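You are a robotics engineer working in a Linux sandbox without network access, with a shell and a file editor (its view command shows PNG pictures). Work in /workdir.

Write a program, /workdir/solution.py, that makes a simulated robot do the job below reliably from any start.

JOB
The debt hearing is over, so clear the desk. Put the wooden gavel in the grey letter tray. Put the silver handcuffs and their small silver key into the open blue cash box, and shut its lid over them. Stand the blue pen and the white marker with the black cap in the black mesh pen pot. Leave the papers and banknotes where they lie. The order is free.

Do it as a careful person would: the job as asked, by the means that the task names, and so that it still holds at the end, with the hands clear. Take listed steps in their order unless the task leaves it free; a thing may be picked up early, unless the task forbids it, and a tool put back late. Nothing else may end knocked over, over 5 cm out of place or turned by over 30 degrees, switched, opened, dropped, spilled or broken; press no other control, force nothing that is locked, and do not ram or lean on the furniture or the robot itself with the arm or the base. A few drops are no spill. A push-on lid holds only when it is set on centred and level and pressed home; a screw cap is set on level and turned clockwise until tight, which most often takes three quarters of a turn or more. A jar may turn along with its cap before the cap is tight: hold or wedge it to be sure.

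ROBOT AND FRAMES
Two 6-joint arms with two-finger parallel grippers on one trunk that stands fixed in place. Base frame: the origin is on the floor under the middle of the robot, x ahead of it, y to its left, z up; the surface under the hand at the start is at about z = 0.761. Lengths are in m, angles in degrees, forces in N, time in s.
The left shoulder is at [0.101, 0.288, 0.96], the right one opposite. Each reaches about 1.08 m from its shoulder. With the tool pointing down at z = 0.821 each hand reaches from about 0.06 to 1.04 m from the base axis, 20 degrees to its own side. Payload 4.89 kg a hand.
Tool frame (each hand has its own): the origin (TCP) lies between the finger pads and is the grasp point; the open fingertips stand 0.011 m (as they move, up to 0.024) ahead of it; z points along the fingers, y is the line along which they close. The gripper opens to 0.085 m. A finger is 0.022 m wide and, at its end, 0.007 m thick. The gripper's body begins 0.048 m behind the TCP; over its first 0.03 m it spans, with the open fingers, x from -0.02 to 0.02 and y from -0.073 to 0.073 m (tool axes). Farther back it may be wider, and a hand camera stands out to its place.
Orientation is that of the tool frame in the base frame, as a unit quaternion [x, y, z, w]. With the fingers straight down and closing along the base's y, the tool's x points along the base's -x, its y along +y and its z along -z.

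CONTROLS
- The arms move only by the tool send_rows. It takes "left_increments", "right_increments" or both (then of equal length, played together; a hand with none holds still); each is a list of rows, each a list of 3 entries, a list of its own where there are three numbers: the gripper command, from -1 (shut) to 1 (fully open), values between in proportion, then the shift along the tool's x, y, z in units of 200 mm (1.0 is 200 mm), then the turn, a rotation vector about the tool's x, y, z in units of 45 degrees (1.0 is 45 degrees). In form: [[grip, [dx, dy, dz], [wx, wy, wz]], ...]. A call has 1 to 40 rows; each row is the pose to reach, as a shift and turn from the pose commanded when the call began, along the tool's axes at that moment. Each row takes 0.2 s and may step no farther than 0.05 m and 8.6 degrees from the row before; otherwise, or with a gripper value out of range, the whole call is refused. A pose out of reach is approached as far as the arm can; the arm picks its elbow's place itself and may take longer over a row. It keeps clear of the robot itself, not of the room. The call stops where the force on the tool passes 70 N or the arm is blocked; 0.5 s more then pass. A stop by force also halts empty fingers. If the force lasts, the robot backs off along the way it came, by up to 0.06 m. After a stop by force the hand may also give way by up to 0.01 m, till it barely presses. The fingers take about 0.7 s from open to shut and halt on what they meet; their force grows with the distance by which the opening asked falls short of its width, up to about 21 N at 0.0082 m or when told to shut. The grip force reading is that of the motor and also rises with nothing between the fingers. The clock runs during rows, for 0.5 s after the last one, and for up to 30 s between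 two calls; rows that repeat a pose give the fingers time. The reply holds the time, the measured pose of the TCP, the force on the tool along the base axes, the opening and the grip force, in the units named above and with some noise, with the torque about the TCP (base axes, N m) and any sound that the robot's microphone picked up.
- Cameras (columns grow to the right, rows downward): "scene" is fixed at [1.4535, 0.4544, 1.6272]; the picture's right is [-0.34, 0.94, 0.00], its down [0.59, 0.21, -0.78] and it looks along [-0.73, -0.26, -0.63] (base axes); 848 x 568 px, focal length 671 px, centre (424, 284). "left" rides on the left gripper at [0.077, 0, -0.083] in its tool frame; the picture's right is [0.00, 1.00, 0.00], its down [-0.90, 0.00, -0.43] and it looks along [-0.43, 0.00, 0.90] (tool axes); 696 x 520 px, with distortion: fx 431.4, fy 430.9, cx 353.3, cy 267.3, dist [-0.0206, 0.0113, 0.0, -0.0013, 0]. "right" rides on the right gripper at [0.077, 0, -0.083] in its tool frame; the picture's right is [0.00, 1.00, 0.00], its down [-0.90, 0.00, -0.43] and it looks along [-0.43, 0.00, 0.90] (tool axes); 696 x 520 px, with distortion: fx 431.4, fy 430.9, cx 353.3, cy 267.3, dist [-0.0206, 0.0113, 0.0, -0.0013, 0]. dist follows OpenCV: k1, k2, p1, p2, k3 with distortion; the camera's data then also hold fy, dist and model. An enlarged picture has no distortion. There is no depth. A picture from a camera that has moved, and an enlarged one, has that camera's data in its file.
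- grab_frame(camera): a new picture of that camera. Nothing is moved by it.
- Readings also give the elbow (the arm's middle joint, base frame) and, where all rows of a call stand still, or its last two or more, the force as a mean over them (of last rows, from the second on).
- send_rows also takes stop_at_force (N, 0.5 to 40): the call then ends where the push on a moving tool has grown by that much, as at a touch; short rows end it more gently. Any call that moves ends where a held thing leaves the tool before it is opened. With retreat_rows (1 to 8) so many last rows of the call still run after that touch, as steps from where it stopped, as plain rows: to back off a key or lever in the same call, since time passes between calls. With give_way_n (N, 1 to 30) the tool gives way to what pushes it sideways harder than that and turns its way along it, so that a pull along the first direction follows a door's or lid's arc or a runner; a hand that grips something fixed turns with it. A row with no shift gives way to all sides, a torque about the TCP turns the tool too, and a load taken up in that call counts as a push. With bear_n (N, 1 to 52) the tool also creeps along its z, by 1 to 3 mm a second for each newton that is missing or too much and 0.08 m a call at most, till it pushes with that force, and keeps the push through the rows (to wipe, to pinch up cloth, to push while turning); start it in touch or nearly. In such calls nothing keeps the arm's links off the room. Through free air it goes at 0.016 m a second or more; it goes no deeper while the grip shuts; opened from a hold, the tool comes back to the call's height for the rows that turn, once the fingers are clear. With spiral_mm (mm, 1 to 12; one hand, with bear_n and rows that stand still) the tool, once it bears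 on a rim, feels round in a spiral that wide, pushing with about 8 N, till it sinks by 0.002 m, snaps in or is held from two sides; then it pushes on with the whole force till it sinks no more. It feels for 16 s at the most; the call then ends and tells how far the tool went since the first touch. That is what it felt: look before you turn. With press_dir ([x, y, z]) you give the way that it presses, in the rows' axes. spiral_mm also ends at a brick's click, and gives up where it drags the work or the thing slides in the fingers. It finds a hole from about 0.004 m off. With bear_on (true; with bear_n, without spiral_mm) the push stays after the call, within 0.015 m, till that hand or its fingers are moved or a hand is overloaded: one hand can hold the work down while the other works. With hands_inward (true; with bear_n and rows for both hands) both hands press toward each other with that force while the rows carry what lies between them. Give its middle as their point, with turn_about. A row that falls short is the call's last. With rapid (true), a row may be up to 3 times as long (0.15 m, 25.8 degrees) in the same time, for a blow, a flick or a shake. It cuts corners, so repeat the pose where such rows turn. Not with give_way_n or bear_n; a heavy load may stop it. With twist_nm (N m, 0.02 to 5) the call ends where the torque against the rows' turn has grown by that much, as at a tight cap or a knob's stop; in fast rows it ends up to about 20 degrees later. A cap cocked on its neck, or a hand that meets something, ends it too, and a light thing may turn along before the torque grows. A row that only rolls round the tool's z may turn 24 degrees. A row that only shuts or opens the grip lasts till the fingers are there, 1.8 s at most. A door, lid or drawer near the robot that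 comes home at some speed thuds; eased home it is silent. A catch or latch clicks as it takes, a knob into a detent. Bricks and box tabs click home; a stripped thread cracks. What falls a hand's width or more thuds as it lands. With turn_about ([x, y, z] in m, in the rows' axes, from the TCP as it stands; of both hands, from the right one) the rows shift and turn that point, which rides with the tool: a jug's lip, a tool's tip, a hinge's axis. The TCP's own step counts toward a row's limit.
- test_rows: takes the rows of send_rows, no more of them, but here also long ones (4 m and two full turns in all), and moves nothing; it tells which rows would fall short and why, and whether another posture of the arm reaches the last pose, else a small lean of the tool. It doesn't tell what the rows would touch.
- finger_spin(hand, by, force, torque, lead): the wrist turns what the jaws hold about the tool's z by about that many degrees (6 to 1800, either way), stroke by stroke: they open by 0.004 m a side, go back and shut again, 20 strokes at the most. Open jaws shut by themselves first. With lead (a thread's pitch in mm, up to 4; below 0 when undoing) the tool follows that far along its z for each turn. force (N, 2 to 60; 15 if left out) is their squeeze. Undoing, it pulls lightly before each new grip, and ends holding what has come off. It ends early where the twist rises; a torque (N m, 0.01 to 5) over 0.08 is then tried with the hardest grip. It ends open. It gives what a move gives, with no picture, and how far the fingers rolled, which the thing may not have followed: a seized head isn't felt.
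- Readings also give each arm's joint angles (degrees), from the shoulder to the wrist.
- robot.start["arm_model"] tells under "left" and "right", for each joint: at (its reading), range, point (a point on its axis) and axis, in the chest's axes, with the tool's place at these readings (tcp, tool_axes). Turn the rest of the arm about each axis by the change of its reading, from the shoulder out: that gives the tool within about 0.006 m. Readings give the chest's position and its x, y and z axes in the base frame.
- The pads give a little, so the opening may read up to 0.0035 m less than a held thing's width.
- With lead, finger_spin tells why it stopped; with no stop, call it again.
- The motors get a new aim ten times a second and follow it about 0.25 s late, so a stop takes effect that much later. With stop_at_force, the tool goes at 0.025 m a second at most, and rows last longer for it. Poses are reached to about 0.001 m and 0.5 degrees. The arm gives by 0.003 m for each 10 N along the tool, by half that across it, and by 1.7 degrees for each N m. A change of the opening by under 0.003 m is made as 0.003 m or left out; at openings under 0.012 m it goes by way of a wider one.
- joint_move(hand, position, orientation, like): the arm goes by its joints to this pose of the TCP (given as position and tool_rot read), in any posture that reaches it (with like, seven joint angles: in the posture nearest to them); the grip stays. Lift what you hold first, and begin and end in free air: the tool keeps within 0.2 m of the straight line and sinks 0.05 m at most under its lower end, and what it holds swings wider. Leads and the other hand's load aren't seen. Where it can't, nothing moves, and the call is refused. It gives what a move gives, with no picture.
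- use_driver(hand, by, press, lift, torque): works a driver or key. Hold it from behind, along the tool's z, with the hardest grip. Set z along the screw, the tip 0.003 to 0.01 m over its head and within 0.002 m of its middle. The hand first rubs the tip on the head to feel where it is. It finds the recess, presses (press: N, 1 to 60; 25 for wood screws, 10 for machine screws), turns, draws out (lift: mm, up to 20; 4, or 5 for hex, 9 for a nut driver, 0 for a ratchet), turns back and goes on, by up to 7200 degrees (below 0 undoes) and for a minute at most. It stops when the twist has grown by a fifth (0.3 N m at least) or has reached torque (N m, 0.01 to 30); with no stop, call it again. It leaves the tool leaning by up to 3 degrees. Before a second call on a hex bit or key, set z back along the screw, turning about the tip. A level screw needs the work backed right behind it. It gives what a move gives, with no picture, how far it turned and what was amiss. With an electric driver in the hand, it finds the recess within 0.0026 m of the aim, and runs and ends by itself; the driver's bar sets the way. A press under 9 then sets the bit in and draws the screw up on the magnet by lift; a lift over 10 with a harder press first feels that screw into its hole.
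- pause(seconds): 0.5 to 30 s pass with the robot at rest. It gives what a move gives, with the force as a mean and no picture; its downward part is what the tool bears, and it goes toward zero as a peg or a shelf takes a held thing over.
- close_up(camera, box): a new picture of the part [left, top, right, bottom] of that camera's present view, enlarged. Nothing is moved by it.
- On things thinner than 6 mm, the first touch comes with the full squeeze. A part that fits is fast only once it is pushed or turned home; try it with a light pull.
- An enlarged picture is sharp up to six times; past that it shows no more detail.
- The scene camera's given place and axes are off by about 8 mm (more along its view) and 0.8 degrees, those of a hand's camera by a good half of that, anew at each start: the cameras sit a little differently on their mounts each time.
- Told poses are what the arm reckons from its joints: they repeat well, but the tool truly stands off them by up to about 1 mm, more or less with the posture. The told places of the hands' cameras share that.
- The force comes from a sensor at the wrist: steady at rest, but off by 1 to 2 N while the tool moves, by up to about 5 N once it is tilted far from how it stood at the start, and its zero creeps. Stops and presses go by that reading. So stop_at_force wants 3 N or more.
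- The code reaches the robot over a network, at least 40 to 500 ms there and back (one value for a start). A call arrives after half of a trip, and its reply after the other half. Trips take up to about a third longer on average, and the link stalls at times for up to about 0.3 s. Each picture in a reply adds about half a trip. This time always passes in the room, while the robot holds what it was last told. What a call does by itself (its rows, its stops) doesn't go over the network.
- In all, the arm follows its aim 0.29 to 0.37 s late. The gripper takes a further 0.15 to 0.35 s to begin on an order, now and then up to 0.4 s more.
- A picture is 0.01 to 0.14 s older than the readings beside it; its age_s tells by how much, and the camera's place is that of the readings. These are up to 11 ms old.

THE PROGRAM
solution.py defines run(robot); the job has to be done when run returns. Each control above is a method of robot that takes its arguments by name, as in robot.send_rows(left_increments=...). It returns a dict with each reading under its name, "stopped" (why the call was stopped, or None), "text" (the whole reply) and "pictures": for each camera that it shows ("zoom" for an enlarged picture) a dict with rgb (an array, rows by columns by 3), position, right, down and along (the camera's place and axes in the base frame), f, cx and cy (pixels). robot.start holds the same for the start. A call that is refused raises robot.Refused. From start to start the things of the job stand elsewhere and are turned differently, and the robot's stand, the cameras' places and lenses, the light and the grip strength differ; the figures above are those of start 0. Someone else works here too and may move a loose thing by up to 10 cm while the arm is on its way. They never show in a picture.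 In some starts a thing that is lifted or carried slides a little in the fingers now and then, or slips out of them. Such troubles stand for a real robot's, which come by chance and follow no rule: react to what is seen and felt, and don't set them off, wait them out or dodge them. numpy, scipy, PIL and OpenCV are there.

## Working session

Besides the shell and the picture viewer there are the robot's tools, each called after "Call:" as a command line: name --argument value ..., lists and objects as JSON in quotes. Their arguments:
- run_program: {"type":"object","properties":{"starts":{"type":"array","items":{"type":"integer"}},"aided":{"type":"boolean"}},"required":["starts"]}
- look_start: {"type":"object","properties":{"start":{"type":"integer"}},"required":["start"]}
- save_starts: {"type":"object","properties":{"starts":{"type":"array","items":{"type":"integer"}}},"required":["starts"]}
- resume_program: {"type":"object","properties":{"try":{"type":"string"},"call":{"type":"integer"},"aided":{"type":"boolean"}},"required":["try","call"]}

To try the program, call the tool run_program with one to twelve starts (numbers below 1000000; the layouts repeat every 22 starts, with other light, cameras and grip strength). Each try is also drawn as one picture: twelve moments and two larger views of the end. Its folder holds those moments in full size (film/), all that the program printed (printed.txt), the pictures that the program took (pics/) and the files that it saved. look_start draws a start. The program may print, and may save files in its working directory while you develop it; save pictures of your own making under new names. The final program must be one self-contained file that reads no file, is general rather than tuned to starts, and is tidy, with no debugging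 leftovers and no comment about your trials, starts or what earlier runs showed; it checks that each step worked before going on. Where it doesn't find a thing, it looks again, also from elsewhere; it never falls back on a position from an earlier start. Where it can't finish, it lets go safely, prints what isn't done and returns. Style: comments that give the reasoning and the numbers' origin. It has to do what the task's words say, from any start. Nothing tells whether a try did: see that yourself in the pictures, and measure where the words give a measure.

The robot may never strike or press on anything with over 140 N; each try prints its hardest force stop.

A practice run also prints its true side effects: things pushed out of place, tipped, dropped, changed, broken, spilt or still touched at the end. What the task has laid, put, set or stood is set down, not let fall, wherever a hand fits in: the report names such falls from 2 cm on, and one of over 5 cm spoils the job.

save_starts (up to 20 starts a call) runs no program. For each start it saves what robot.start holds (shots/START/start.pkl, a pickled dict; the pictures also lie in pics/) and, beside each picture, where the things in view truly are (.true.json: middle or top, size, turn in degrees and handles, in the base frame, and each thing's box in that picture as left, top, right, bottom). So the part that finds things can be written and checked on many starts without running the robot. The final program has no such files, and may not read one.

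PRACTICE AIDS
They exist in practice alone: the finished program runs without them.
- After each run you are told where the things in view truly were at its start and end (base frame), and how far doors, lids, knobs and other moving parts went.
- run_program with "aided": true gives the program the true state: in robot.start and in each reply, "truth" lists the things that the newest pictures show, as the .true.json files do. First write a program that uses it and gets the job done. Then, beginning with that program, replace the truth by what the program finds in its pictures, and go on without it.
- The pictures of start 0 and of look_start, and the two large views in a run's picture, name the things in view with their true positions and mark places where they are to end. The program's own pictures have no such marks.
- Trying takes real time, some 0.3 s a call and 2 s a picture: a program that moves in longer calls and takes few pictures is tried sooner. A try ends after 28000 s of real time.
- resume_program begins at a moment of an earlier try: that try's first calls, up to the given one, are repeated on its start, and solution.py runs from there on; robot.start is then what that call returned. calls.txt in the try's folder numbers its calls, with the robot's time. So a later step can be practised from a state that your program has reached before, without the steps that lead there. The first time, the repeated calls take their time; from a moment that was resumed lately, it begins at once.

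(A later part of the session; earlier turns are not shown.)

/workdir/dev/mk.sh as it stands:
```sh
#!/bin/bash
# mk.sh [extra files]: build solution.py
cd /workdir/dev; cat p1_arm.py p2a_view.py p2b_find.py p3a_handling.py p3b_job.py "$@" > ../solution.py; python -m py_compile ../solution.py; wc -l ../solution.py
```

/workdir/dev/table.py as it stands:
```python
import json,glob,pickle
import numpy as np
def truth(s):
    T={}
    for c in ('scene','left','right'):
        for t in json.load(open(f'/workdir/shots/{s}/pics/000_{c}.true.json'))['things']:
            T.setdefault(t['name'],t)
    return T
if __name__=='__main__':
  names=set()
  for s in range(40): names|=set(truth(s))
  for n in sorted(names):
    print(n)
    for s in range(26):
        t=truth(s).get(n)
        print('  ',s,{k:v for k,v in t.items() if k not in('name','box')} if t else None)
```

```bash
cd /workdir/dev && cat p2b_find.py
```

```text
# ---------------------------------------------------------------------------
# Finding things
#
# Shadows here are pitch black and steel looks dark or bright with the angle, so
# no single picture can be trusted. Each thing is a set of marks at known heights
# ("an edge runs here", "this spot is blue"). The views are laid onto the plane of
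# each height and averaged; only what truly is at that height lines up.
# ---------------------------------------------------------------------------

def ramp(values, zero, one):
    return np.clip((values - zero) / (one - zero), 0, 1)


def warmth(rgb):
    """Red against blue: wood 0.25 to 0.55, paper and glare 0.15, steel 0, blue paint below -0.2."""
    return (rgb[..., 0] - rgb[..., 2]) / (rgb[..., 0] + rgb[..., 2] + 16)


def lightness(rgb):
    """Brightness as a share of the brightest spot within 20 cells, so also of use in shade."""
    blue = blur(rgb[..., 2], 0.7)
    return blue / (cv2.dilate(blur(blue, 1.5), np.ones((41, 41), np.uint8)) + 4)


def edge_cue(rgb):
    """Edges as complex numbers: strength up to 1 and twice the angle across the edge, so that
    dark on bright equals bright on dark. Half strength is 5 % a cell, above the wood's grain."""
    light = blur(np.log(rgb + 25), 0.6)
    along_x, along_y = (cv2.Sobel(light, cv2.CV_32F, *order, scale=1 / 8) for order in ((1, 0), (0, 1)))
    mean = np.full((1, 3), 1 / 3)
    xx, yy, xy = (blur(cv2.transform(product, mean), 0.6)
                  for product in (along_x ** 2, along_y ** 2, along_x * along_y))
    return (xx - yy + 2j * xy) / (xx + yy + 0.05 ** 2)


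def wire_cue(rgb):
    """Thin bright steel: it has less colour than the wood or paint round it. In glare, or on
    another ground with little colour, only its brightness sets it off."""
    ground = cv2.medianBlur(rgb.astype(np.uint8), 17).astype(np.float32)
    tint = warmth(ground)
    paler = ramp((tint - warmth(blur(rgb, 0.6))) * tint / (tint ** 2 + 0.01), 0.05, 0.4)
    contrast = np.abs(np.log((rgb + 20) / (ground + 20)))
    unlike = ramp(blur(np.maximum(contrast[..., 0], contrast[..., 2]), 0.6), 0.03, 0.14)
    return paler + (unlike - paler) * (0.2 + 0.8 * ramp(np.abs(tint), 0.3, 0.17))


CUES = {
    "edge": edge_cue,
    "wire": wire_cue,
    "blue": lambda rgb: ramp(warmth(rgb), -0.06, -0.2),
    "wood": lambda rgb: ramp(warmth(rgb), 0.1, 0.24),
    "grey": lambda rgb: (ramp(np.abs(warmth(rgb)), 0.2, 0.1) * ramp(rgb[..., 1], 8, 25)
                         * ramp(rgb[..., 1], 215, 165)),
    "white": lambda rgb: ramp(np.abs(warmth(rgb) - 0.05), 0.19, 0.09) * ramp(lightness(rgb), 0.55, 0.8),
    "black": lambda rgb: ramp(warmth(rgb), 0.26, 0.16) * ramp(lightness(rgb), 0.65, 0.45),
    "dark": lambda rgb: ramp(rgb[..., 1], 75, 30),
    "brass": lambda rgb: (ramp((rgb[..., 1] - rgb[..., 2]) / (rgb[..., 0] + 16), 0.36, 0.48)
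                          * ramp(rgb[..., 0] - rgb[..., 1], 3, 12)),
}


def trace(corners, spacing):
    """Evenly spaced points on a line through the corners, and the line's direction at each."""
    corners = np.asarray(corners, float) @ (1, 1j)
    marks = np.r_[0, np.cumsum(np.abs(np.diff(corners)))]
    count = max(1, round(marks[-1] / spacing))
    places = (np.arange(count) + 0.5) / count * marks[-1]
    return np.interp(places, marks, corners), np.angle(np.diff(corners))[np.searchsorted(marks, places) - 1]


def arc(x, y, radius, start=0, end=360):
    angles = np.radians(np.linspace(start, end, 73))
    return np.c_[x + radius * np.cos(angles), y + radius * np.sin(angles)]


def oblong(x, y):
    return [(-x, y), (-x, -y), (x, -y), (x, y), (-x, y)]


def mirrored(line):
    return [line, np.multiply(line, (1, -1))]


class Shape:
    """How a thing looks from above. A part is (cue, height, weight, lines); the positive
    weights add up to 1, the score of a perfect match. `step` is the cell of the first search
    and `least` the score from which a match counts."""

    def __init__(self, step, least, parts):
        self.step, self.least, self.marks = step, least, []
        for cue, height, weight, lines in parts:
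            points, angles = map(np.concatenate, zip(*(trace(line, 3 * step) for line in lines)))
            weights = np.full(len(points), weight / len(points), complex)
            self.marks.append((cue, height, points, weights * (-np.exp(2j * angles) if cue == "edge" else 1)))
        self.radius = max(np.abs(points).max() for _, _, points, _ in self.marks)
        # From this far a hand's camera has the whole thing in view, with the fingers well above it.
        self.view_distance = 0.18 + max(self.radius, *(1.2 * part[1] for part in parts))

    def turned(self, yaw):
        spin = np.exp(1j * np.radians(yaw))
        for cue, height, points, weights in self.marks:
            yield cue, height, points * spin, np.conj(weights * spin ** 2 if cue == "edge" else weights)

    def evidence(self, views, grid, level):
        """The views' mean for each cue and height, and under "seen" where any view reached.
        Near views count for more, and black shadow for next to nothing."""
        maps = {}
        for height in {mark[1] for mark in self.marks}:
            cues = {cue for cue, at, _, _ in self.marks if at == height}
            total, sums = np.zeros(grid.shape, np.float32), dict.fromkeys(cues, 0)
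            for view in views:
                rgb, size = view.flatten(grid, level + height)
                if np.isfinite(size).any():
                    lit = cv2.dilate(cv2.max(rgb[..., 0], rgb[..., 2]), np.ones((9, 9), np.uint8))
                    weight = (0.001 / size) ** 2 * (0.02 + ramp(lit, 10, 50))
                    total += weight
                    for cue in cues:
                        sums[cue] = sums[cue] + weight * CUES[cue](rgb)
            maps.update({(cue, height): sums[cue] / (total + 0.02) for cue in cues})
            maps["seen", height] = total / (total + 0.02)
        return maps

    def candidates(self, views, level, low, high, count):
        """The best few rough places (x, y, yaw), from trying every cell and turn."""
        pad = int(self.radius / self.step) + 2
        grid = Grid(np.subtract(low, pad * self.step), np.add(high, pad * self.step), self.step)
        planes = {key: (np.float32(image.real), np.float32(image.imag))
                  for key, image in self.evidence(views, grid, level).items()}
        rows, columns = np.subtract(grid.shape, 2 * pad)
        yaws = np.linspace(0, 360, 2 * int(1.1 * self.radius / self.step), endpoint=False)
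        best, best_yaw = np.full((rows, columns), -1, np.float32), np.zeros((rows, columns))
        for yaw in yaws:
            score = np.zeros((rows, columns), np.float32)
            for cue, height, points, weights in self.turned(yaw):
                for point, weight in zip(np.round(points / self.step) + pad * (1 + 1j), weights):
                    u, v = int(point.real), int(point.imag)
                    for plane, factor in zip(planes[cue, height], (weight.real, -weight.imag)):
                        if factor:
                            cv2.scaleAdd(plane[v:v + rows, u:u + columns], factor, score, score)
            best_yaw[score > best] = yaw
            best = np.maximum(best, score)
        places = []
        for _ in range(count):
            _, top, _, (u, v) = cv2.minMaxLoc(best)
            if top > 0.05:
                places.append(np.r_[grid.place(u + pad, v + pad), best_yaw[v, u]])
            cv2.circle(best, (u, v), pad // 3, -1, cv2.FILLED)
        return places

    def refine(self, views, level, place):
        """Polish a rough place on cells half the size. Gives the pose and its score over `least`."""
        span = self.radius + 8 * self.step
        grid = Grid(np.subtract(place[:2], span), np.add(place[:2], span), 0.55 * self.step)
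        maps = self.evidence(views, grid, level)

        def tally(x, y, yaw, seen=False):
            total = 0.0
            for cue, height, points, weights in self.turned(yaw):
                cells = (points + complex(x - grid.low[0], y - grid.low[1])) / grid.step
                if seen:
                    cue, weights = "seen", np.abs(weights) if cue == "edge" else np.maximum(weights.real, 0)
                total += (ndimage.map_coordinates(maps[cue, height], [cells.imag, cells.real], order=1)
                          @ weights).real
            return total

        scale = np.array([1, 1, np.degrees(1 / self.radius)]) * self.step
        fit = optimize.minimize(lambda v: -tally(*(place + v * scale)), np.zeros(3), method="Nelder-Mead",
                                options={"initial_simplex": np.vstack([-np.ones(3) / 2, np.eye(3)]),
                                         "xatol": 0.05, "fatol": 1e-3})
        x, y, yaw = place + fit.x * scale
        # What is hidden is not held against a match, as long as most of it is in sight.
        return shift(x, y, level) @ turn(Z, yaw), -fit.fun / max(tally(x, y, yaw, seen=True), 0.7) / self.least


# All sizes were measured in calibrated, flattened pictures, and the floors by touch.
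# A thing's frame lies on the desk under its middle, with x along its length.
BOX_HALF, BOX_RIM, BOX_TOP = (0.125, 0.084), 0.053, 0.082
HINGE, LID_REACH, LID_THICKNESS, LID_OPEN = shift(0, 0.086, 0.054), 0.173, 0.028, 105.0
TRAY_HALF, TRAY_RIM = (0.165, 0.1175), 0.065
POT_RADIUS, POT_RIM = 0.04, 0.098
FLOOR = 0.004  # of all three containers
GAVEL_HEAD = -0.119  # x of the head's middle; the handle ends at 0.141
KEY_RING = 0.012  # x of the middle of the key's ring
CHAIN = 0.07  # from eye to eye, with 4 mm of slack

# colour: the cue that the barrel shows between the two x of `stretch`.
Pen = collections.namedtuple("Pen", "length radius colour stretch")
PENS = {"pen": Pen(0.142, 0.005, "blue", (-0.06, 0.022)), "marker": Pen(0.135, 0.009, "white", (-0.056, 0.018))}


class Cuff:
    """One of the two cuffs, lying on its face 1 or -1. The figures are mm about the middle of
    its ring, with the chain's eye on the x axis. `cheek` is the circle (x, y, radius) that
    the outer edge of the ring's thick, fixed half follows; the other half is the thin bow."""

    def __init__(self, face, eye, cheek, outer, inner):
        scale = np.array([1, face, 1]) / 1000
        self.face, self.eye, self.cheek = face, eye / 1000, cheek * scale
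        self.outlines = [outer * scale[:2], inner * scale[:2]]
        self.length = self.eye - self.outlines[0][:, 0].min()
        self.steel = [arc(*self.cheek[:2], self.cheek[2] - 0.0035, -160 * face, -30 * face),
                      np.add(oblong(0.004, 0.006), (self.eye - 0.017, 0.003 * face))]


CUFFS = [Cuff(face, *figures) for figures in (
    (49, (-2, -5, 29),
     [(40, -11), (25, -14), (20, -23), (13, -30), (5, -33), (-4, -34), (-13, -31), (-21, -26), (-26, -18),
      (-30, -9), (-30, 4), (-24, 16), (-17, 24), (-9, 28), (0, 31), (9, 30), (17, 27), (24, 19), (42, 16), (40, -11)],
     [(-23, 2), (-23, -9), (-20, -18), (-13, -23), (-6, -25), (3, -25), (11, -21), (18, -14), (22, -4),
      (21, 18), (14, 24), (5, 27), (-4, 25), (-12, 22), (-19, 15), (-23, 2)]),
    (59, (-5, 6, 34),
     [(51, -6), (31, -10), (20, -18), (8, -25), (-3, -28), (-14, -26), (-24, -21), (-31, -13), (-35, -3),
      (-34, 6), (-21, 17), (-10, 24), (0, 27), (11, 25), (28, 18), (52, 15), (51, -6)],
     [(-29, 3), (-28, -7), (-22, -15), (-12, -20), (-3, -22), (8, -19), (18, -13), (24, -5), (24, 13),
      (16, 17), (6, 19), (-5, 19), (-16, 14), (-29, 3)])) for face in (1, -1)]


def handle_height(x, upright):
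    """The gavel's handle slopes down from the head, which stands on a face or lies on its side."""
    return np.interp(x, (GAVEL_HEAD, 0.125), (0.0365 if upright else 0.023, 0.011))


def gavel_shape(upright):
    if upright:
        parts = [("edge", 0.066, 0.15, [arc(GAVEL_HEAD + 0.003, 0, 0.02)]),
                 ("brass", 0.033, 0.1, [arc(GAVEL_HEAD, 0, 0.021)])]
    else:
        parts = [("edge", 0.026, 0.15, [np.add(oblong(0.022, 0.033), (GAVEL_HEAD, 0))]),
                 ("brass", 0.04, 0.1, [[(GAVEL_HEAD - 0.015, 0), (GAVEL_HEAD + 0.015, 0)]])]
    outline = [(-0.095, 0.005), (-0.04, 0.005), (0.04, 0.008), (0.125, 0.011)]
    for start, end, edge, dark in zip(outline, outline[1:], (0.15, 0.2, 0.15), (0.05, 0.1, 0.1)):
        height = handle_height((start[0] + end[0]) / 2, upright)
        parts += [("edge", height, edge, mirrored([start, end])), ("dark", height, dark, [[(start[0], 0), (end[0], 0)]])]
    parts.append(("dark", handle_height(0, upright), -0.15, mirrored([(-0.07, 0.015), (0.04, 0.017)])))
    return Shape(0.003, 0.69, parts)


# For each thing, one shape for each way that it can lie. Each least score is about
# midway between what the thing itself and what the desk's other things score.
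SHAPES = {
    "cash box": [Shape(0.005, 0.68, [
        ("edge", BOX_RIM, 0.35, [oblong(*BOX_HALF)]),
        ("blue", BOX_RIM, 0.3, [oblong(0.118, 0.077)]),
        ("blue", BOX_RIM, -0.2, [oblong(0.137, 0.096)[:4]]),
        # The open lid leans back behind the +y side.
        ("blue", 0.14, 0.1, [[(-0.115, 0.12), (0.115, 0.12)]]),
        ("blue", 0.216, 0.15, [[(-0.115, 0.142), (0.115, 0.142)]]),
        ("edge", 0.216, 0.1, [[(-0.115, 0.13), (0.115, 0.13)]])])],
    "letter tray": [Shape(0.005, 0.56, [
        ("edge", TRAY_RIM, 0.5, mirrored([(-0.164, 0.09), (-0.164, 0.117), (0.164, 0.117), (0.164, 0)])),
        ("edge", 0.02, 0.1, [[(-0.163, -0.08), (-0.163, 0.08)]]),  # the low front
        ("grey", 0.02, 0.4, [oblong(0.145, 0.095), oblong(0.08, 0.04)]),
        ("grey", 0.02, -0.3, [oblong(0.2, 0.15)])])],
    "pen pot": [Shape(0.0025, 0.53, [
        ("edge", POT_RIM - 0.001, 0.55, [arc(0, 0, 0.0392)]),
        ("edge", FLOOR, 0.3, [arc(0, 0, 0.039)]),
        ("grey", FLOOR, 0.15, [arc(0, 0, 0.027)])])],
    "gavel": [gavel_shape(upright) for upright in (True, False)],
    "key": [Shape(0.001, 0.68, [
        ("wire", 0.002, 0.6, [arc(KEY_RING, 0, 0.0072)]),
        ("wire", 0.002, 0.4, [[(-0.02, 0), (0.004, 0)]]),
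        ("wire", 0.002, -0.4, mirrored([(-0.015, 0.005), (0.002, 0.005)])),
        ("wire", 0.002, -0.15, [[(-0.03, 0), (-0.023, 0)]]),
        ("wire", 0.002, -0.25, [arc(KEY_RING, 0, 0.0025)]),
        ("wire", 0.002, -0.4, [arc(KEY_RING, 0, 0.012, -150, 150)])])],
    "handcuffs": [Shape(0.0015, 0.49, [
        ("edge", 0.006, 1, cuff.outlines),
        ("blue", 0.006, -0.2, cuff.steel),
        ("wood", 0.006, -0.2, cuff.steel)]) for cuff in CUFFS],
    "pen": [Shape(0.002, 0.66, [
        ("edge", 0.005, 0.4, mirrored([(-0.06, 0.005), (0.055, 0.005), (0.068, 0.002)])),
        ("blue", 0.005, 0.6, [[(-0.061, 0), (0.023, 0)]]),
        ("blue", 0.005, -0.3, [[(0.024, 0), (0.054, 0)], [(-0.074, 0), (-0.062, 0)]]),
        ("blue", 0.005, -0.5, mirrored([(-0.06, 0.011), (0.02, 0.011)])),
        ("wood", 0.005, -0.2, [[(0.025, 0), (0.06, 0)]])])],
    "marker": [Shape(0.0025, 0.66, [
        ("edge", 0.009, 0.25, mirrored([(-0.067, 0.008), (0.02, 0.008), (0.065, 0.009)])),
        ("edge", 0.015, 0.2, [[(x, y - 0.001), (x, y)] for x in (-0.058, 0.02) for y in (-0.003, 0.004)]),
        ("white", 0.012, 0.35, mirrored([(-0.056, 0.004), (0.017, 0.004)])),
        ("black", 0.012, 0.2, mirrored([(0.023, 0.004), (0.055, 0.004)])),
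        ("white", 0.009, -0.1, mirrored([(-0.056, 0.015), (0.015, 0.015)])),
        ("white", 0.012, -0.15, [[(-0.066, 0), (-0.06, 0)]])])],
}

BARE_DESK = Shape(0.004, 1, [("edge", 0, -1, [oblong(0.04, 0.04)]), ("wood", 0, 1, [oblong(0.04, 0.04)])])

# score: from 1 on, the match counts. form: which of the thing's shapes it is.
Match = collections.namedtuple("Match", "pose score form")


def find(name, views, level, near=None, within=0.14):
    """Matches for a thing, best first, on the whole desk or round a point. Those that would
    topple off the desk's near edge, or lie beyond both arms' reach, are something else."""
    low, high = (DESK_LOW, DESK_HIGH) if near is None else (near[:2] - within, near[:2] + within)
    rises = (0, 0.005, 0.01) if name == "handcuffs" and near is not None else (0,)  # one may lie on the other
    matches = [Match(*shape.refine(views, level + rise, place), form)
               for rise in rises for form, shape in enumerate(SHAPES[name])
               for place in shape.candidates(views, level + rise, low, high, 5)]
    matches = [match for match in matches if match.pose[0, 3] > DESK_LOW[0] + SHAPES[name][0].radius / 3
               and min(np.linalg.norm(match.pose[:3, 3] - shoulder(hand)) for hand in SIDE) < 1.1 + SHAPES[name][0].radius / 3]
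    return sorted(matches, key=lambda match: -match.score)


def score_at(name, match, views):
    """How well other views bear a match out."""
    x, y, level = match.pose[:3, 3]
    return SHAPES[name][match.form].refine(views, level, np.array([x, y, heading(match.pose[:, 0])]))[1]


def eye_of(match):
    return carry(match.pose, CUFFS[match.form].eye * X)


def with_other_cuff(matches):
    """The best match of a cuff and, if it shows, that of the other one at the chain's far end."""
    first = matches[0]
    others = [match for match in matches if match.form // 2 != first.form // 2 and match.score > 0.85
              and 0.012 < np.linalg.norm(eye_of(match) - eye_of(first)) < CHAIN + 0.02
              and apart(match.pose, first.pose)[0] > 0.02]
    return [first, *others[:1]]


def find_standing(name, views, pot):
    """A pen in the pot has its foot anywhere on the floor and leans anywhere on the rim. Of all
    such lines, take the one that best shows the pen's outline and its coloured stretch."""
    length, radius, colour, stretch = PENS[name]
    images = [{cue: CUES[cue](view.rgb.astype(np.float32)) * view.clear for cue in ("edge", "wood", colour)}
              for view in views]
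    along = np.linspace(-0.46, 0.46, 24) * length
    coloured = (stretch[0] < along) & (along < stretch[1])

    def ends(lines):
        feet, rims = (carry(pot, np.c_[lines[:, i:i + 2], np.full(len(lines), z)]) for i, z in ((0, FLOOR), (2, POT_RIM)))
        return feet, unit(rims - feet)

    def tally(lines, end):
        feet, axes = ends(lines)
        points, total = feet[:, None] + (length / 2 + end * along)[:, None] * axes[:, None], 0
        for view, image in zip(views, images):
            slant = np.cross(axes[:, None], unit(points - view.pose[:3, 3]))
            aside = radius * unit(slant)
            across = unit(view.project(points + aside) - view.project(points)) @ (1, -1j)
            inside, beside, wood, edges = (
                np.array([view.sample(image[cue], points + side * offset * aside) for side in (-1, 1)])
                for cue, offset in ((colour, 0.45), (colour, 1.7), ("wood", 0.45), ("edge", 1)))
            edges, inside = (edges * across ** 2).real, inside.mean(0)
            marks = (edges.mean(0) + edges.min(0) - 0.6 * wood.mean(0)
                     + np.where(coloured, 2 * (inside - beside.mean(0)), -inside))
            # Seen end on, a line is a mere spot and proves nothing.
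            total += (marks * ramp(np.linalg.norm(slant, axis=2), 0.1, 0.5)).mean(1)
        beyond = np.maximum(np.linalg.norm(lines.reshape(-1, 2, 2), axis=2) - room - 0.003, 0).sum(1)
        return total / len(views) - 100 * beyond

    room = POT_RADIUS - 0.002 - radius
    feet = np.vstack([arc(0, 0, room * share)[:-1:stride] for share, stride in ((0.15, 24), (0.45, 6), (0.75, 4), (1, 3))])
    lines = np.array([(*foot, *rim) for foot in feet for rim in arc(0, 0, room)[:-1]])
    fits = [(optimize.minimize(lambda line: -tally(line[None], end)[0], line, method="Nelder-Mead",
                               options={"initial_simplex": line + 0.003 * np.eye(5, 4), "xatol": 3e-4, "fatol": 0.01}))
            for end in (1, -1) for line in lines[np.argsort(-tally(lines, end))[:8]]]
    fit = min(fits, key=lambda fit: fit.fun)
    (foot,), (axis,) = ends(fit.x[None])
    attitude = turn(Z, heading(axis)) @ turn(Y, -np.degrees(np.arcsin(axis[2])))
    return Match(shift(*foot) @ attitude @ shift(length / 2, 0, -radius), -fit.fun / 0.62, 0)
```

```bash
cd /workdir/dev && ./mk.sh && ls /workdir /workdir/runs 2>/dev/null | tail -20; cat ev.sh tr.sh; cat mont.py; cat ed.py
```

```text
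1729 ../solution.py
019_start1010
019_start1012
019_start1013
019_start1014
019_start1016
019_start1017
019_start1018
019_start1020
019_start1023
019_start1025
019_start1028
019_start1030
020_start1015
020_start1019
020_start1021
020_start1022
020_start1024
020_start1027
020_start1029
020_start1031
#!/bin/bash
# ev.sh RUNGLOB [regex]: events only
for d in /workdir/runs/$1; do echo "== $(basename $d)"; grep -E "${2:-SETBACK|TAKE|ASIDE|DRAW|RESULT False}" $d/trace.txt | sed -e 's/stopped in row \([0-9]*\) ([a-z]* hand): /STOP\1 /; s/the force on the tool changed.*tool got/touch/; s/; the commanded pose is now the measured one//; s/, / /g' | cut -c1-${3:-170}; done
#!/bin/bash
# tr.sh RUN from to
awk -v a=$2 -v b=$3 '$1>=a && $1<=b' /workdir/runs/$1/trace.txt | grep -v "\(SCORE\|FIND\) [a-z ]* s " | grep -v "truth \(chain\|left\|right\|banknote\)" | sed -e 's/stopped in row \([0-9]*\) ([a-z]* hand): /STOP\1 /; s/the force on the tool changed.*tool got/touch/; s/; the commanded pose is now the measured one//; s/, / /g' | cut -c1-140
import cv2,sys,numpy as np
def mont(files,out,cols=2,scale=1.0,labels=None):
    ims=[]
    for i,f in enumerate(files):
        im=cv2.imread(f) if isinstance(f,str) else f.copy()
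        im=cv2.resize(im,None,fx=scale,fy=scale,interpolation=cv2.INTER_AREA if scale<1 else cv2.INTER_CUBIC)
        lab=labels[i] if labels else (f[-28:] if isinstance(f,str) else str(i))
        cv2.putText(im,lab,(4,16),0,0.5,(0,255,0),1)
        ims.append(im)
    h=max(i.shape[0] for i in ims);w=max(i.shape[1] for i in ims)
    rows=(len(ims)+cols-1)//cols
    M=np.zeros((rows*h,cols*w,3),np.uint8)
    for i,im in enumerate(ims):
        M[i//cols*h:i//cols*h+im.shape[0],i%cols*w:i%cols*w+im.shape[1]]=im
    cv2.imwrite(out,M)
if __name__=='__main__':
    mont(sys.argv[4:],sys.argv[1],int(sys.argv[2]),float(sys.argv[3]))
def edit(f,*pairs):
    s=open(f).read()
    for a,b in zip(pairs[::2],pairs[1::2]):
        assert s.count(a)==1,(f,a,s.count(a)); s=s.replace(a,b)
    open(f,'w').write(s)
def between(f,a,b,new):
    s=open(f).read(); i=s.index(a); k=s.index(b,i) if b else len(s); open(f,'w').write(s[:i]+new+s[k:])
```

Call:
run_program --starts '[2000,2001,2002,2003]'

```text
start 2000: the program ran to its end; ended at 2959 s after 320 calls; force stops 0; side effects: none; picture: runs/021_start2000/film.png
truly, at the start (base frame, m): gavel middle [0.955, 0.026, 0.779], turned -109.0 degrees; tray top [0.467, -0.289, 0.759], turned -90.0 degrees; handcuffs middle [0.839, 0.099, 0.76], turned -86.0 degrees; cash box middle [0.344, 0.337, 0.782], turned -172.0 degrees; handcuff key middle [0.544, 0.077, 0.757], turned -120.0 degrees; cash box lid middle [0.362, 0.208, 0.889], turned to 105.0 degrees (shut 0.0, open 105.0); pen middle [0.798, -0.345, 0.76], turned 6.0 degrees; pen pot middle [0.428, 0.042, 0.804], turned 35.0 degrees; marker pen middle [0.77, -0.219, 0.764], turned 27.0 degrees; letter tray middle [0.467, -0.289, 0.788], turned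 -90.0 degrees; signed letter middle [0.807, -0.033, 0.756], its own corners [[0.765, 0.089, 0.756], [0.678, -0.031, 0.755], [0.848, -0.154, 0.755], [0.935, -0.034, 0.756]], 100% lying open
truly, at the end (base frame, m): gavel middle [0.472, -0.288, 0.783], turned -27.0 degrees; tray top [0.467, -0.289, 0.759], turned -90.0 degrees; handcuffs middle [0.315, 0.34, 0.772], turned -178.0 degrees; cash box middle [0.344, 0.337, 0.782], turned -172.0 degrees; handcuff key middle [0.416, 0.373, 0.761], turned -18.0 degrees; cash box lid middle [0.362, 0.208, 0.889], turned to 105.0 degrees (shut 0.0, open 105.0); pen middle [0.798, -0.345, 0.76], turned 6.0 degrees; pen pot middle [0.428, 0.042, 0.804], turned 35.0 degrees; marker pen middle [0.77, -0.219, 0.764], turned 27.0 degrees; chain swivel middle [0.278, 0.366, 0.774], turned to 36.2 degrees (shut 0.0, open 180.0); left release lever middle [0.311, 0.363, 0.772], slid to -0.0 (shut 0.0, open 0.003); chain link middle [0.273, 0.357, 0.77], turned to -22.6 degrees (shut 0.0, open 100.0); right release lever middle [0.325, 0.361, 0.764], slid to -0.0 (shut 0.0, open 0.003); right cuff middle [0.347, 0.355, 0.764], turned to 133.4 degrees (shut 0.0, open 180.0); chain swivel middle [0.311, 0.345, 0.765], turned to 49.5 degrees (shut 0.0, open 100.0); left cuff bow middle [0.316, 0.322, 0.772], turned to 0.0 degrees (shut 0.0, open 110.0)
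truly, parts that move: cash box lid turns from 0 (shut) to 105 (open) degrees: 105 at the start, 105 to 105 on the way, 105 at the end; chain swivel turns from 0 (shut) to 180 (open) degrees: -5.5 at the start, -67.5 to 36.2 on the way, 36.2 at the end; chain link turns from 0 (shut) to 100 (open) degrees: 2.7 at the start, 2.7 to 2.7 on the way, 2.7 at the end; left cuff bow turns from 0 (shut) to 110 (open) degrees: 0 at the start, 0 to 0 on the way, 0 at the end; chain link turns from 0 (shut) to 100 (open) degrees: -2 at the start, -2 to -2 on the way, -2 at the end; left release lever slides from 0 (shut) to 3 (open) mm: -0 at the start, -0 to -0 on the way, -0 at the end; chain link turns from 0 (shut) to 100 (open) degrees: 1.8 at the start, 1.8 to 1.8 on the way, 1.8 at the end; right cuff bow turns from 0 (shut) to 110 (open) degrees: 0 at the start, 0 to 0.1 on the way, 0 at the end
lid: there is no clear way for the arm
lid: there is no clear way for the arm
lid: there is no clear way for the arm
lid: there is no clear way for the arm
lid: there is no clear way for the arm
lid: there is no clear way for the arm
lid: there is no clear way for the arm
lid: there is no clear way for the arm
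lid: there is no clear way for the arm
lid: there is no clear way for the arm
marker: there is no clear way for the arm
marker: there is no clear way for the arm
marker: there is no clear way for the arm
marker: there is no clear way for the arm
marker: there is no clear way for the arm
marker: there is no clear way for the arm
marker: there is no clear way for the arm
marker: there is no clear way for the arm
marker: there is no clear way for the arm
marker: there is no clear way for the arm
pen: there is no clear way for the arm
pen: there is no clear way for the arm
pen: there is no clear way for the arm
pen: there is no clear way for the arm
pen: there is no clear way for the arm
pen: there is no clear way for the arm
pen: there is no clear way for the arm
pen: there is no clear way for the arm
pen: there is no clear way for the arm
pen: there is no clear way for the arm
Not done: the cash box is not shut; the marker could not be seen in the pen pot; the pen could not be seen in the pen pot

start 2001: the program ran to its end; ended at 494 s after 251 calls; force stops 0; side effects: none; picture: runs/021_start2001/film.png
truly, at the start (base frame, m): gavel middle [0.974, 0.0, 0.777], turned -111.0 degrees; tray top [0.487, -0.392, 0.757], turned -103.0 degrees; handcuffs middle [0.861, 0.077, 0.757], turned -88.0 degrees; cash box middle [0.423, 0.505, 0.779], turned -158.0 degrees; handcuff key middle [0.515, 0.061, 0.755], turned 124.0 degrees; cash box lid middle [0.471, 0.384, 0.887], turned to 105.0 degrees (shut 0.0, open 105.0); pen middle [0.872, -0.269, 0.758], turned -100.0 degrees; pen pot middle [0.412, -0.13, 0.802], turned -95.0 degrees; marker pen middle [0.749, -0.246, 0.762], turned -48.0 degrees
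truly, at the end (base frame, m): gavel middle [0.483, -0.39, 0.781], turned 140.0 degrees; tray top [0.487, -0.392, 0.757], turned -103.0 degrees; cash box middle [0.423, 0.505, 0.779], turned -158.0 degrees; cash box lid middle [0.422, 0.507, 0.829], turned to -0.0 degrees (shut 0.0, open 105.0); pen middle [0.419, -0.138, 0.817], turned -78.0 degrees; pen pot middle [0.411, -0.134, 0.802], turned -95.0 degrees; marker pen middle [0.41, -0.152, 0.823], turned 87.0 degrees
truly, parts that move: cash box lid turns from 0 (shut) to 105 (open) degrees: 105 at the start, -0 to 105 on the way, -0 at the end; chain swivel turns from 0 (shut) to 180 (open) degrees: -5.5 at the start, -33.6 to -5.5 on the way, -33.6 at the end; chain link turns from 0 (shut) to 100 (open) degrees: 2.7 at the start, -34.8 to 2.7 on the way, -34.8 at the end; left cuff bow turns from 0 (shut) to 110 (open) degrees: 0 at the start, 0 to 0 on the way, -0 at the end; left release lever slides from 0 (shut) to 3 (open) mm: -0 at the start, -0 to -0 on the way, -0 at the end; right cuff turns from 0 (shut) to 180 (open) degrees: -1 at the start, -1.8 to -1 on the way, -1.8 at the end; right cuff bow turns from 0 (shut) to 110 (open) degrees: 0 at the start, 0 to 0 on the way, -0 at the end; chain swivel turns from 0 (shut) to 100 (open) degrees: 2.2 at the start, -22.9 to 2.2 on the way, -22.9 at the end
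The desk is cleared.

start 2002: the program ran to its end; ended at 731 s after 301 calls; force stops 0; side effects: none; picture: runs/021_start2002/film.png
truly, at the start (base frame, m): gavel middle [1.002, 0.091, 0.774], turned -110.0 degrees; tray top [0.517, -0.279, 0.754], turned -65.0 degrees; handcuffs middle [0.886, 0.166, 0.755], turned -87.0 degrees; cash box middle [0.452, 0.425, 0.777], turned 22.0 degrees; handcuff key middle [0.383, 0.26, 0.752], turned 111.0 degrees; cash box lid middle [0.404, 0.545, 0.884], turned to 105.0 degrees (shut 0.0, open 105.0); pen middle [0.803, -0.243, 0.755], turned -2.0 degrees; pen pot middle [0.647, -0.028, 0.799], turned -139.0 degrees; marker pen middle [0.803, -0.182, 0.759], turned 13.0 degrees; letter tray middle [0.517, -0.279, 0.783], turned -65.0 degrees
truly, at the end (base frame, m): gavel middle [0.517, -0.279, 0.778], turned 178.0 degrees; tray top [0.517, -0.279, 0.754], turned -65.0 degrees; cash box middle [0.452, 0.424, 0.777], turned 22.0 degrees; cash box lid middle [0.453, 0.422, 0.827], turned to -0.0 degrees (shut 0.0, open 105.0); pen middle [0.652, -0.039, 0.813], turned -37.0 degrees; pen pot middle [0.651, -0.029, 0.799], turned -138.0 degrees; marker pen middle [0.668, -0.034, 0.821], turned -26.0 degrees
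truly, parts that move: cash box lid turns from 0 (shut) to 105 (open) degrees: 105 at the start, -0 to 105 on the way, -0 at the end; chain link turns from 0 (shut) to 100 (open) degrees: 2.7 at the start, 2.7 to 2.7 on the way, 2.7 at the end; chain link turns from 0 (shut) to 100 (open) degrees: -2 at the start, -2 to -2 on the way, -2 at the end; chain swivel turns from 0 (shut) to 180 (open) degrees: -5.5 at the start, -42.8 to 61.9 on the way, 61.9 at the end; chain link turns from 0 (shut) to 100 (open) degrees: 1.8 at the start, 1.8 to 1.9 on the way, 1.9 at the end; right cuff turns from 0 (shut) to 180 (open) degrees: -1 at the start, -1 to 187 on the way, 183 at the end; left cuff bow turns from 0 (shut) to 110 (open) degrees: 0 at the start, 0 to 0 on the way, -0 at the end; chain swivel turns from 0 (shut) to 180 (open) degrees: -5.5 at the start, -5.5 to -5.5 on the way, -5.5 at the end
key: stopped in row 5 (right hand): the held thing left the tool; the commanded pose is now the measured one
key: stopped in row 23 (right hand): the held thing left the tool; the commanded pose is now the measured one
The desk is cleared.

start 2003: the program ran to its end; ended at 543 s after 299 calls; force stops 0; side effects: none; picture: runs/021_start2003/film.png
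truly, at the start (base frame, m): gavel middle [0.993, 0.017, 0.779], turned -111.0 degrees; tray top [0.523, -0.51, 0.759], turned -111.0 degrees; handcuffs middle [0.879, 0.094, 0.759], turned -88.0 degrees; cash box middle [0.508, 0.51, 0.781], turned -86.0 degrees; handcuff key middle [0.575, 0.015, 0.756], turned -61.0 degrees; cash box lid middle [0.637, 0.52, 0.889], turned to 105.0 degrees (shut 0.0, open 105.0); pen middle [0.776, -0.243, 0.76], turned -69.0 degrees; pen pot middle [0.512, -0.09, 0.804], turned 104.0 degrees; marker pen middle [0.909, -0.201, 0.764], turned 0.0 degrees
truly, at the end (base frame, m): gavel middle [0.517, -0.5, 0.783], turned -50.0 degrees; tray top [0.52, -0.513, 0.759], turned -110.0 degrees; cash box middle [0.508, 0.51, 0.781], turned -86.0 degrees; cash box lid middle [0.505, 0.51, 0.831], turned to -0.0 degrees (shut 0.0, open 105.0); pen middle [0.515, -0.077, 0.818], turned 22.0 degrees; pen pot middle [0.512, -0.091, 0.804], turned 104.0 degrees; marker pen middle [0.512, -0.103, 0.823], turned 70.0 degrees
truly, parts that move: cash box lid turns from 0 (shut) to 105 (open) degrees: 105 at the start, -0 to 105 on the way, -0 at the end; chain link turns from 0 (shut) to 100 (open) degrees: 2.7 at the start, 2.7 to 2.7 on the way, 2.7 at the end; chain link turns from 0 (shut) to 100 (open) degrees: -2 at the start, -2 to -2 on the way, -2 at the end; left cuff bow turns from 0 (shut) to 110 (open) degrees: 0 at the start, 0 to 0 on the way, -0 at the end; chain link turns from 0 (shut) to 100 (open) degrees: 1.8 at the start, 1.8 to 1.9 on the way, 1.9 at the end; chain swivel turns from 0 (shut) to 180 (open) degrees: -5.5 at the start, -121.7 to -5.5 on the way, -121.7 at the end; right cuff turns from 0 (shut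) to 180 (open) degrees: -1 at the start, -1 to 111.8 on the way, 8.9 at the end; right cuff bow turns from 0 (shut) to 110 (open) degrees: 0 at the start, 0 to 0 on the way, -0 at the end
marker: stopped in row 6 (right hand): the held thing left the tool; the commanded pose is now the measured one
The desk is cleared.
```

View /workdir/runs/021_start2000/film.png

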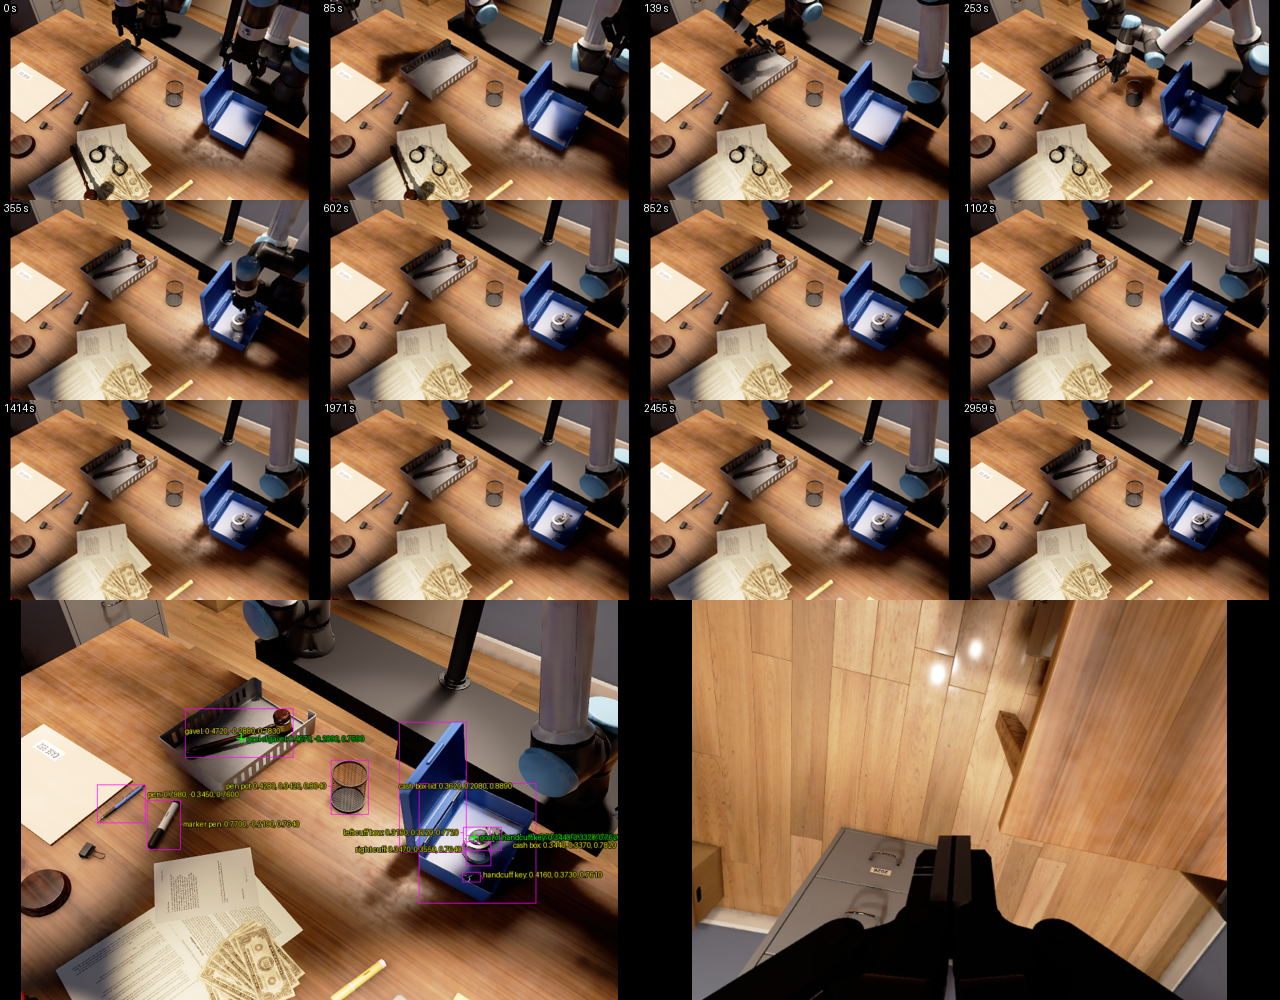

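```bash
cd /workdir/runs/021_start2000; ls; ls pics | wc -l; ls pics | head -5; sed -n 135,185p calls.txt | cut -c1-170; cat /workdir/dev/t_dry.py
```

```text
calls.txt
film
film.png
pics
printed.txt
solution.py
354
000_left.json
000_left.png
000_right.json
000_right.png
000_scene.json
135 312.7 s send_rows
136 313.2 s grab_frame
137 314.1 s grab_frame
138 315.5 s send_rows
139 317.9 s send_rows
140 320.1 s send_rows
141 321.4 s send_rows
142 323.4 s send_rows
143 329.6 s send_rows
144 330.5 s test_rows
145 336.5 s send_rows
146 336.9 s grab_frame
147 342.9 s send_rows
148 348.4 s send_rows
149 350.8 s send_rows
150 352.9 s send_rows
151 355.5 s send_rows
152 356.1 s test_rows
153 359.5 s send_rows
154 361.7 s send_rows
155 362.1 s grab_frame
156 364.2 s test_rows
157 366.7 s send_rows
158 367.1 s grab_frame
159 367.8 s test_rows
160 371.2 s send_rows
161 371.6 s grab_frame
162 375.1 s send_rows
163 390.8 s send_rows
164 391.2 s grab_frame
165 403.0 s grab_frame
166 406.5 s send_rows
167 421.6 s send_rows
168 421.9 s grab_frame
169 434.9 s grab_frame
170 438.7 s send_rows
171 454.2 s send_rows
172 454.6 s grab_frame
173 466.9 s grab_frame
174 470.6 s send_rows
175 486.7 s send_rows
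176 487.1 s grab_frame
177 499.6 s grab_frame
178 503.3 s send_rows
179 520.3 s send_rows
180 520.7 s grab_frame
181 533.5 s grab_frame
182 537.1 s send_rows
183 552.6 s send_rows
184 553.0 s grab_frame
185 566.5 s grab_frame
"""kinematic dry run of the whole job on every layout, with things displaced at random"""
from lib import *
from table import truth
import traceback
class Fake:
    def __init__(s,st): s.start=st; s.r={k:v for k,v in st.items() if k!='pictures'}; s.rows=0
    def send_rows(s,**k):
        h='left' if 'left_increments' in k else 'right'; R=k[h+'_increments']; s.rows+=len(R)+4
        P=[np.eye(4)]+[frame(Rotation.from_rotvec(np.array(w)*45,degrees=True).as_matrix(),np.array(d)*.2) for g,d,w in R]
        for a,b in zip(P,P[1:]): assert apart(a,b)[0]<.05 and apart(a,b)[1]<8.6,apart(a,b)
        T=frame(Rotation.from_quat(s.r[h+'_tool_rot']).as_matrix(),s.r[h+'_position'])@P[-1]
        s.r={**s.r,h+'_position':T[:3,3],h+'_tool_rot':Rotation.from_matrix(T[:3,:3]).as_quat(),h+'_gripper_width':(R[-1][0]+1)/2*.085,'stopped':None}; return s.r
    def test_rows(s,**k): return {'text':''}
    def pause(s,**k): return s.r
class V: pass
class Dry(Job):
    def snap(s,c): v=V(); v.pose=s.tool@CAMERA; return v
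    def feel(s,path,force=4,speed=.024):
        s.move(path if speed>.02 else [shift(z=.01)@path[-1]]); return speed<.02
    def check_held(s,h): s.arms.readings[s.hand+'_gripper_width']=h.grip.width
    def sight(s,n,p):
        for i in range(2): s.look(n,np.r_[p[:2],.761],SHAPES[n][0].view_distance)
        return True
    def is_home(s,n):
        if n in PENS:
            s.locate('pen pot')
            if s.place(n)[2,3]>.8: return True
        s.locate(n); return s.container_at(s.middle(n))==HOMES[n]
    def moved_containers(s): return set()
    def untidiness(s,p): return (p[...,0]>.74)*1.
    def take(s,h):
        s.out.append(h.name[0]+h.hand[0])
        s.use(h.hand)
        if h.name=='handcuffs': P=s.best_lift(h)[1]; s.out[-1]+='(f%d p%.0f>%.0f pull%.0f)'%(h.match.form,lean_of(h.tool),lean_of(P[-1]),max(apart(p,within_reach(h.hand,p))[0] for p in P)*1000)
        super().take(h)
    def lay_aside(s,h): s.out.append('>'); super().lay_aside(h)
import lib; lib.score_at=lambda *a:1
def one(s):
    rng=np.random.default_rng(seed*100+s)
    j=Dry(Fake(pickle.load(open(f'/workdir/shots/{s}/start.pkl','rb')))); T=truth(s); out=j.out=[]; t=time.time()
    if s+22<40: T={**truth(s+22),**T}
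    j.survey()
    for n in SHAPES:
        while True:
            P=shift(*(unit(rng.normal(size=2))*amp*(1 if n in HOMES else .3)))@true_pose(T,n,.761)@turn(Z,rng.uniform(-1,1)*amp*250)
            if n not in HOMES or not amp or (j.room.gap(moved_balls(P[None],HANDLING[n][0].load))[0]>.002 and P[0,3]>.23): break
        j.note(n,*true_matches(P,n))
    for n in ('gavel','key','handcuffs','lid','marker','pen'):
        try:
            if n=='lid': j.shut_lid(); out.append('L'+j.hand[0]); continue
            for i in range(4):
                m=len(j.mishaps)
                if j.clear_away(n): break
                if len(j.mishaps)>m: out.append('!')
        except Setback as e:
            out.append('[%s %s: %s]'%(n,'/'.join(f.name for f in traceback.extract_tb(e.__traceback__)[2:]),str(e)[:22])); j.load=None; j.rise(.1)
    return '%d %s %ds %ds'%(s,' '.join(out),j.robot.rows//5,round(time.time()-t))
if __name__=='__main__':
    amp=float(sys.argv[1]); seed=int(sys.argv[2])
    from multiprocessing import Pool
    with Pool(2) as p: print('\n'.join(p.map(one,list(map(int,sys.argv[3:] or range(22))),1)))
```

```bash
cd /workdir/dev; cat lib.py; ls ../runs/021_start2000/pics | sed -n 60,110p | tr '\n' ' '; cat ../runs/021_start2000/pics/040_left.json 2>/dev/null | head -30
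```

```text
import sys,glob,pickle,time,os
sys.path.insert(0,'/workdir/dev')
from mont import mont
for f in ('p1_arm','p2a_view','p2b_find','p3a_handling','p3b_job'):
    exec(compile(open(f'/workdir/dev/{f}.py').read(),f'/workdir/dev/{f}.py','exec'))
TN={'marker':'marker pen','key':'handcuff key','cuff':'handcuffs'}
def true_pose(T,n,desk):
    t=T[TN.get(n,n)] if n!='letter tray' or n in T else dict(T['tray'],centre=T['tray']['top'])
    P=shift(*t['centre'][:2],desk)@turn(Z,t['yaw']+(90 if 'tray' in n else 0))
    return P
def true_matches(P,n):
    return [Match(P@shift(.099,.021)@turn(Z,-79.4),1.2,0),Match(P@shift(-.011,.006)@turn(Z,-36.1),1.2,2)] if n=='handcuffs' else [Match(P,1.2,0)]
def load(run,tags=None):
    if not run.startswith('/'): run=sorted(glob.glob('/workdir/runs/'+run))[-1]
    L=[]; f=open(run+'/log.pkl','rb')
    m,z=pickle.load(open(run+'/cal.pkl','rb')) if os.path.exists(run+'/cal.pkl') else ({h:np.eye(4) for h in SIDE},.761)
    while True:
        try: l=pickle.load(f)
        except EOFError: break
        if tags and not any(l['tag'].startswith(t) for t in tags): continue
        l['pic']['rgb']=cv2.imdecode(l['pic']['rgb'],1)
        if l['hand'] in SIDE:
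            h=l['hand']; l['view']=View(h,l['pic'],m,min(l['read'][h+'_gripper_width'],.085))
            l['tool']=frame(Rotation.from_quat(l['read'][h+'_tool_rot']).as_matrix(),l['read'][h+'_position'])
        L.append(l)
    return L,z
151_left.png 154_left.json 154_left.png 158_left.json 158_left.png 163_scene.json 163_scene.png 164_left.json 164_left.png 174_scene.json 174_scene.png 184_left.json 184_left.png 187_left.json 187_left.png 190_left.json 190_left.png 194_left.json 194_left.png 195_left.json 195_left.png 199_left.json 199_left.png 200_left.json 200_left.png 204_left.json 204_left.png 205_left.json 205_left.png 209_left.json 209_left.png 210_left.json 210_left.png 214_left.json 214_left.png 215_left.json 215_left.png 219_left.json 219_left.png 220_left.json 220_left.png 224_left.json 224_left.png 225_left.json 225_left.png 227_left.json 227_left.png 231_left.json 231_left.png 232_left.json 232_left.png 
```

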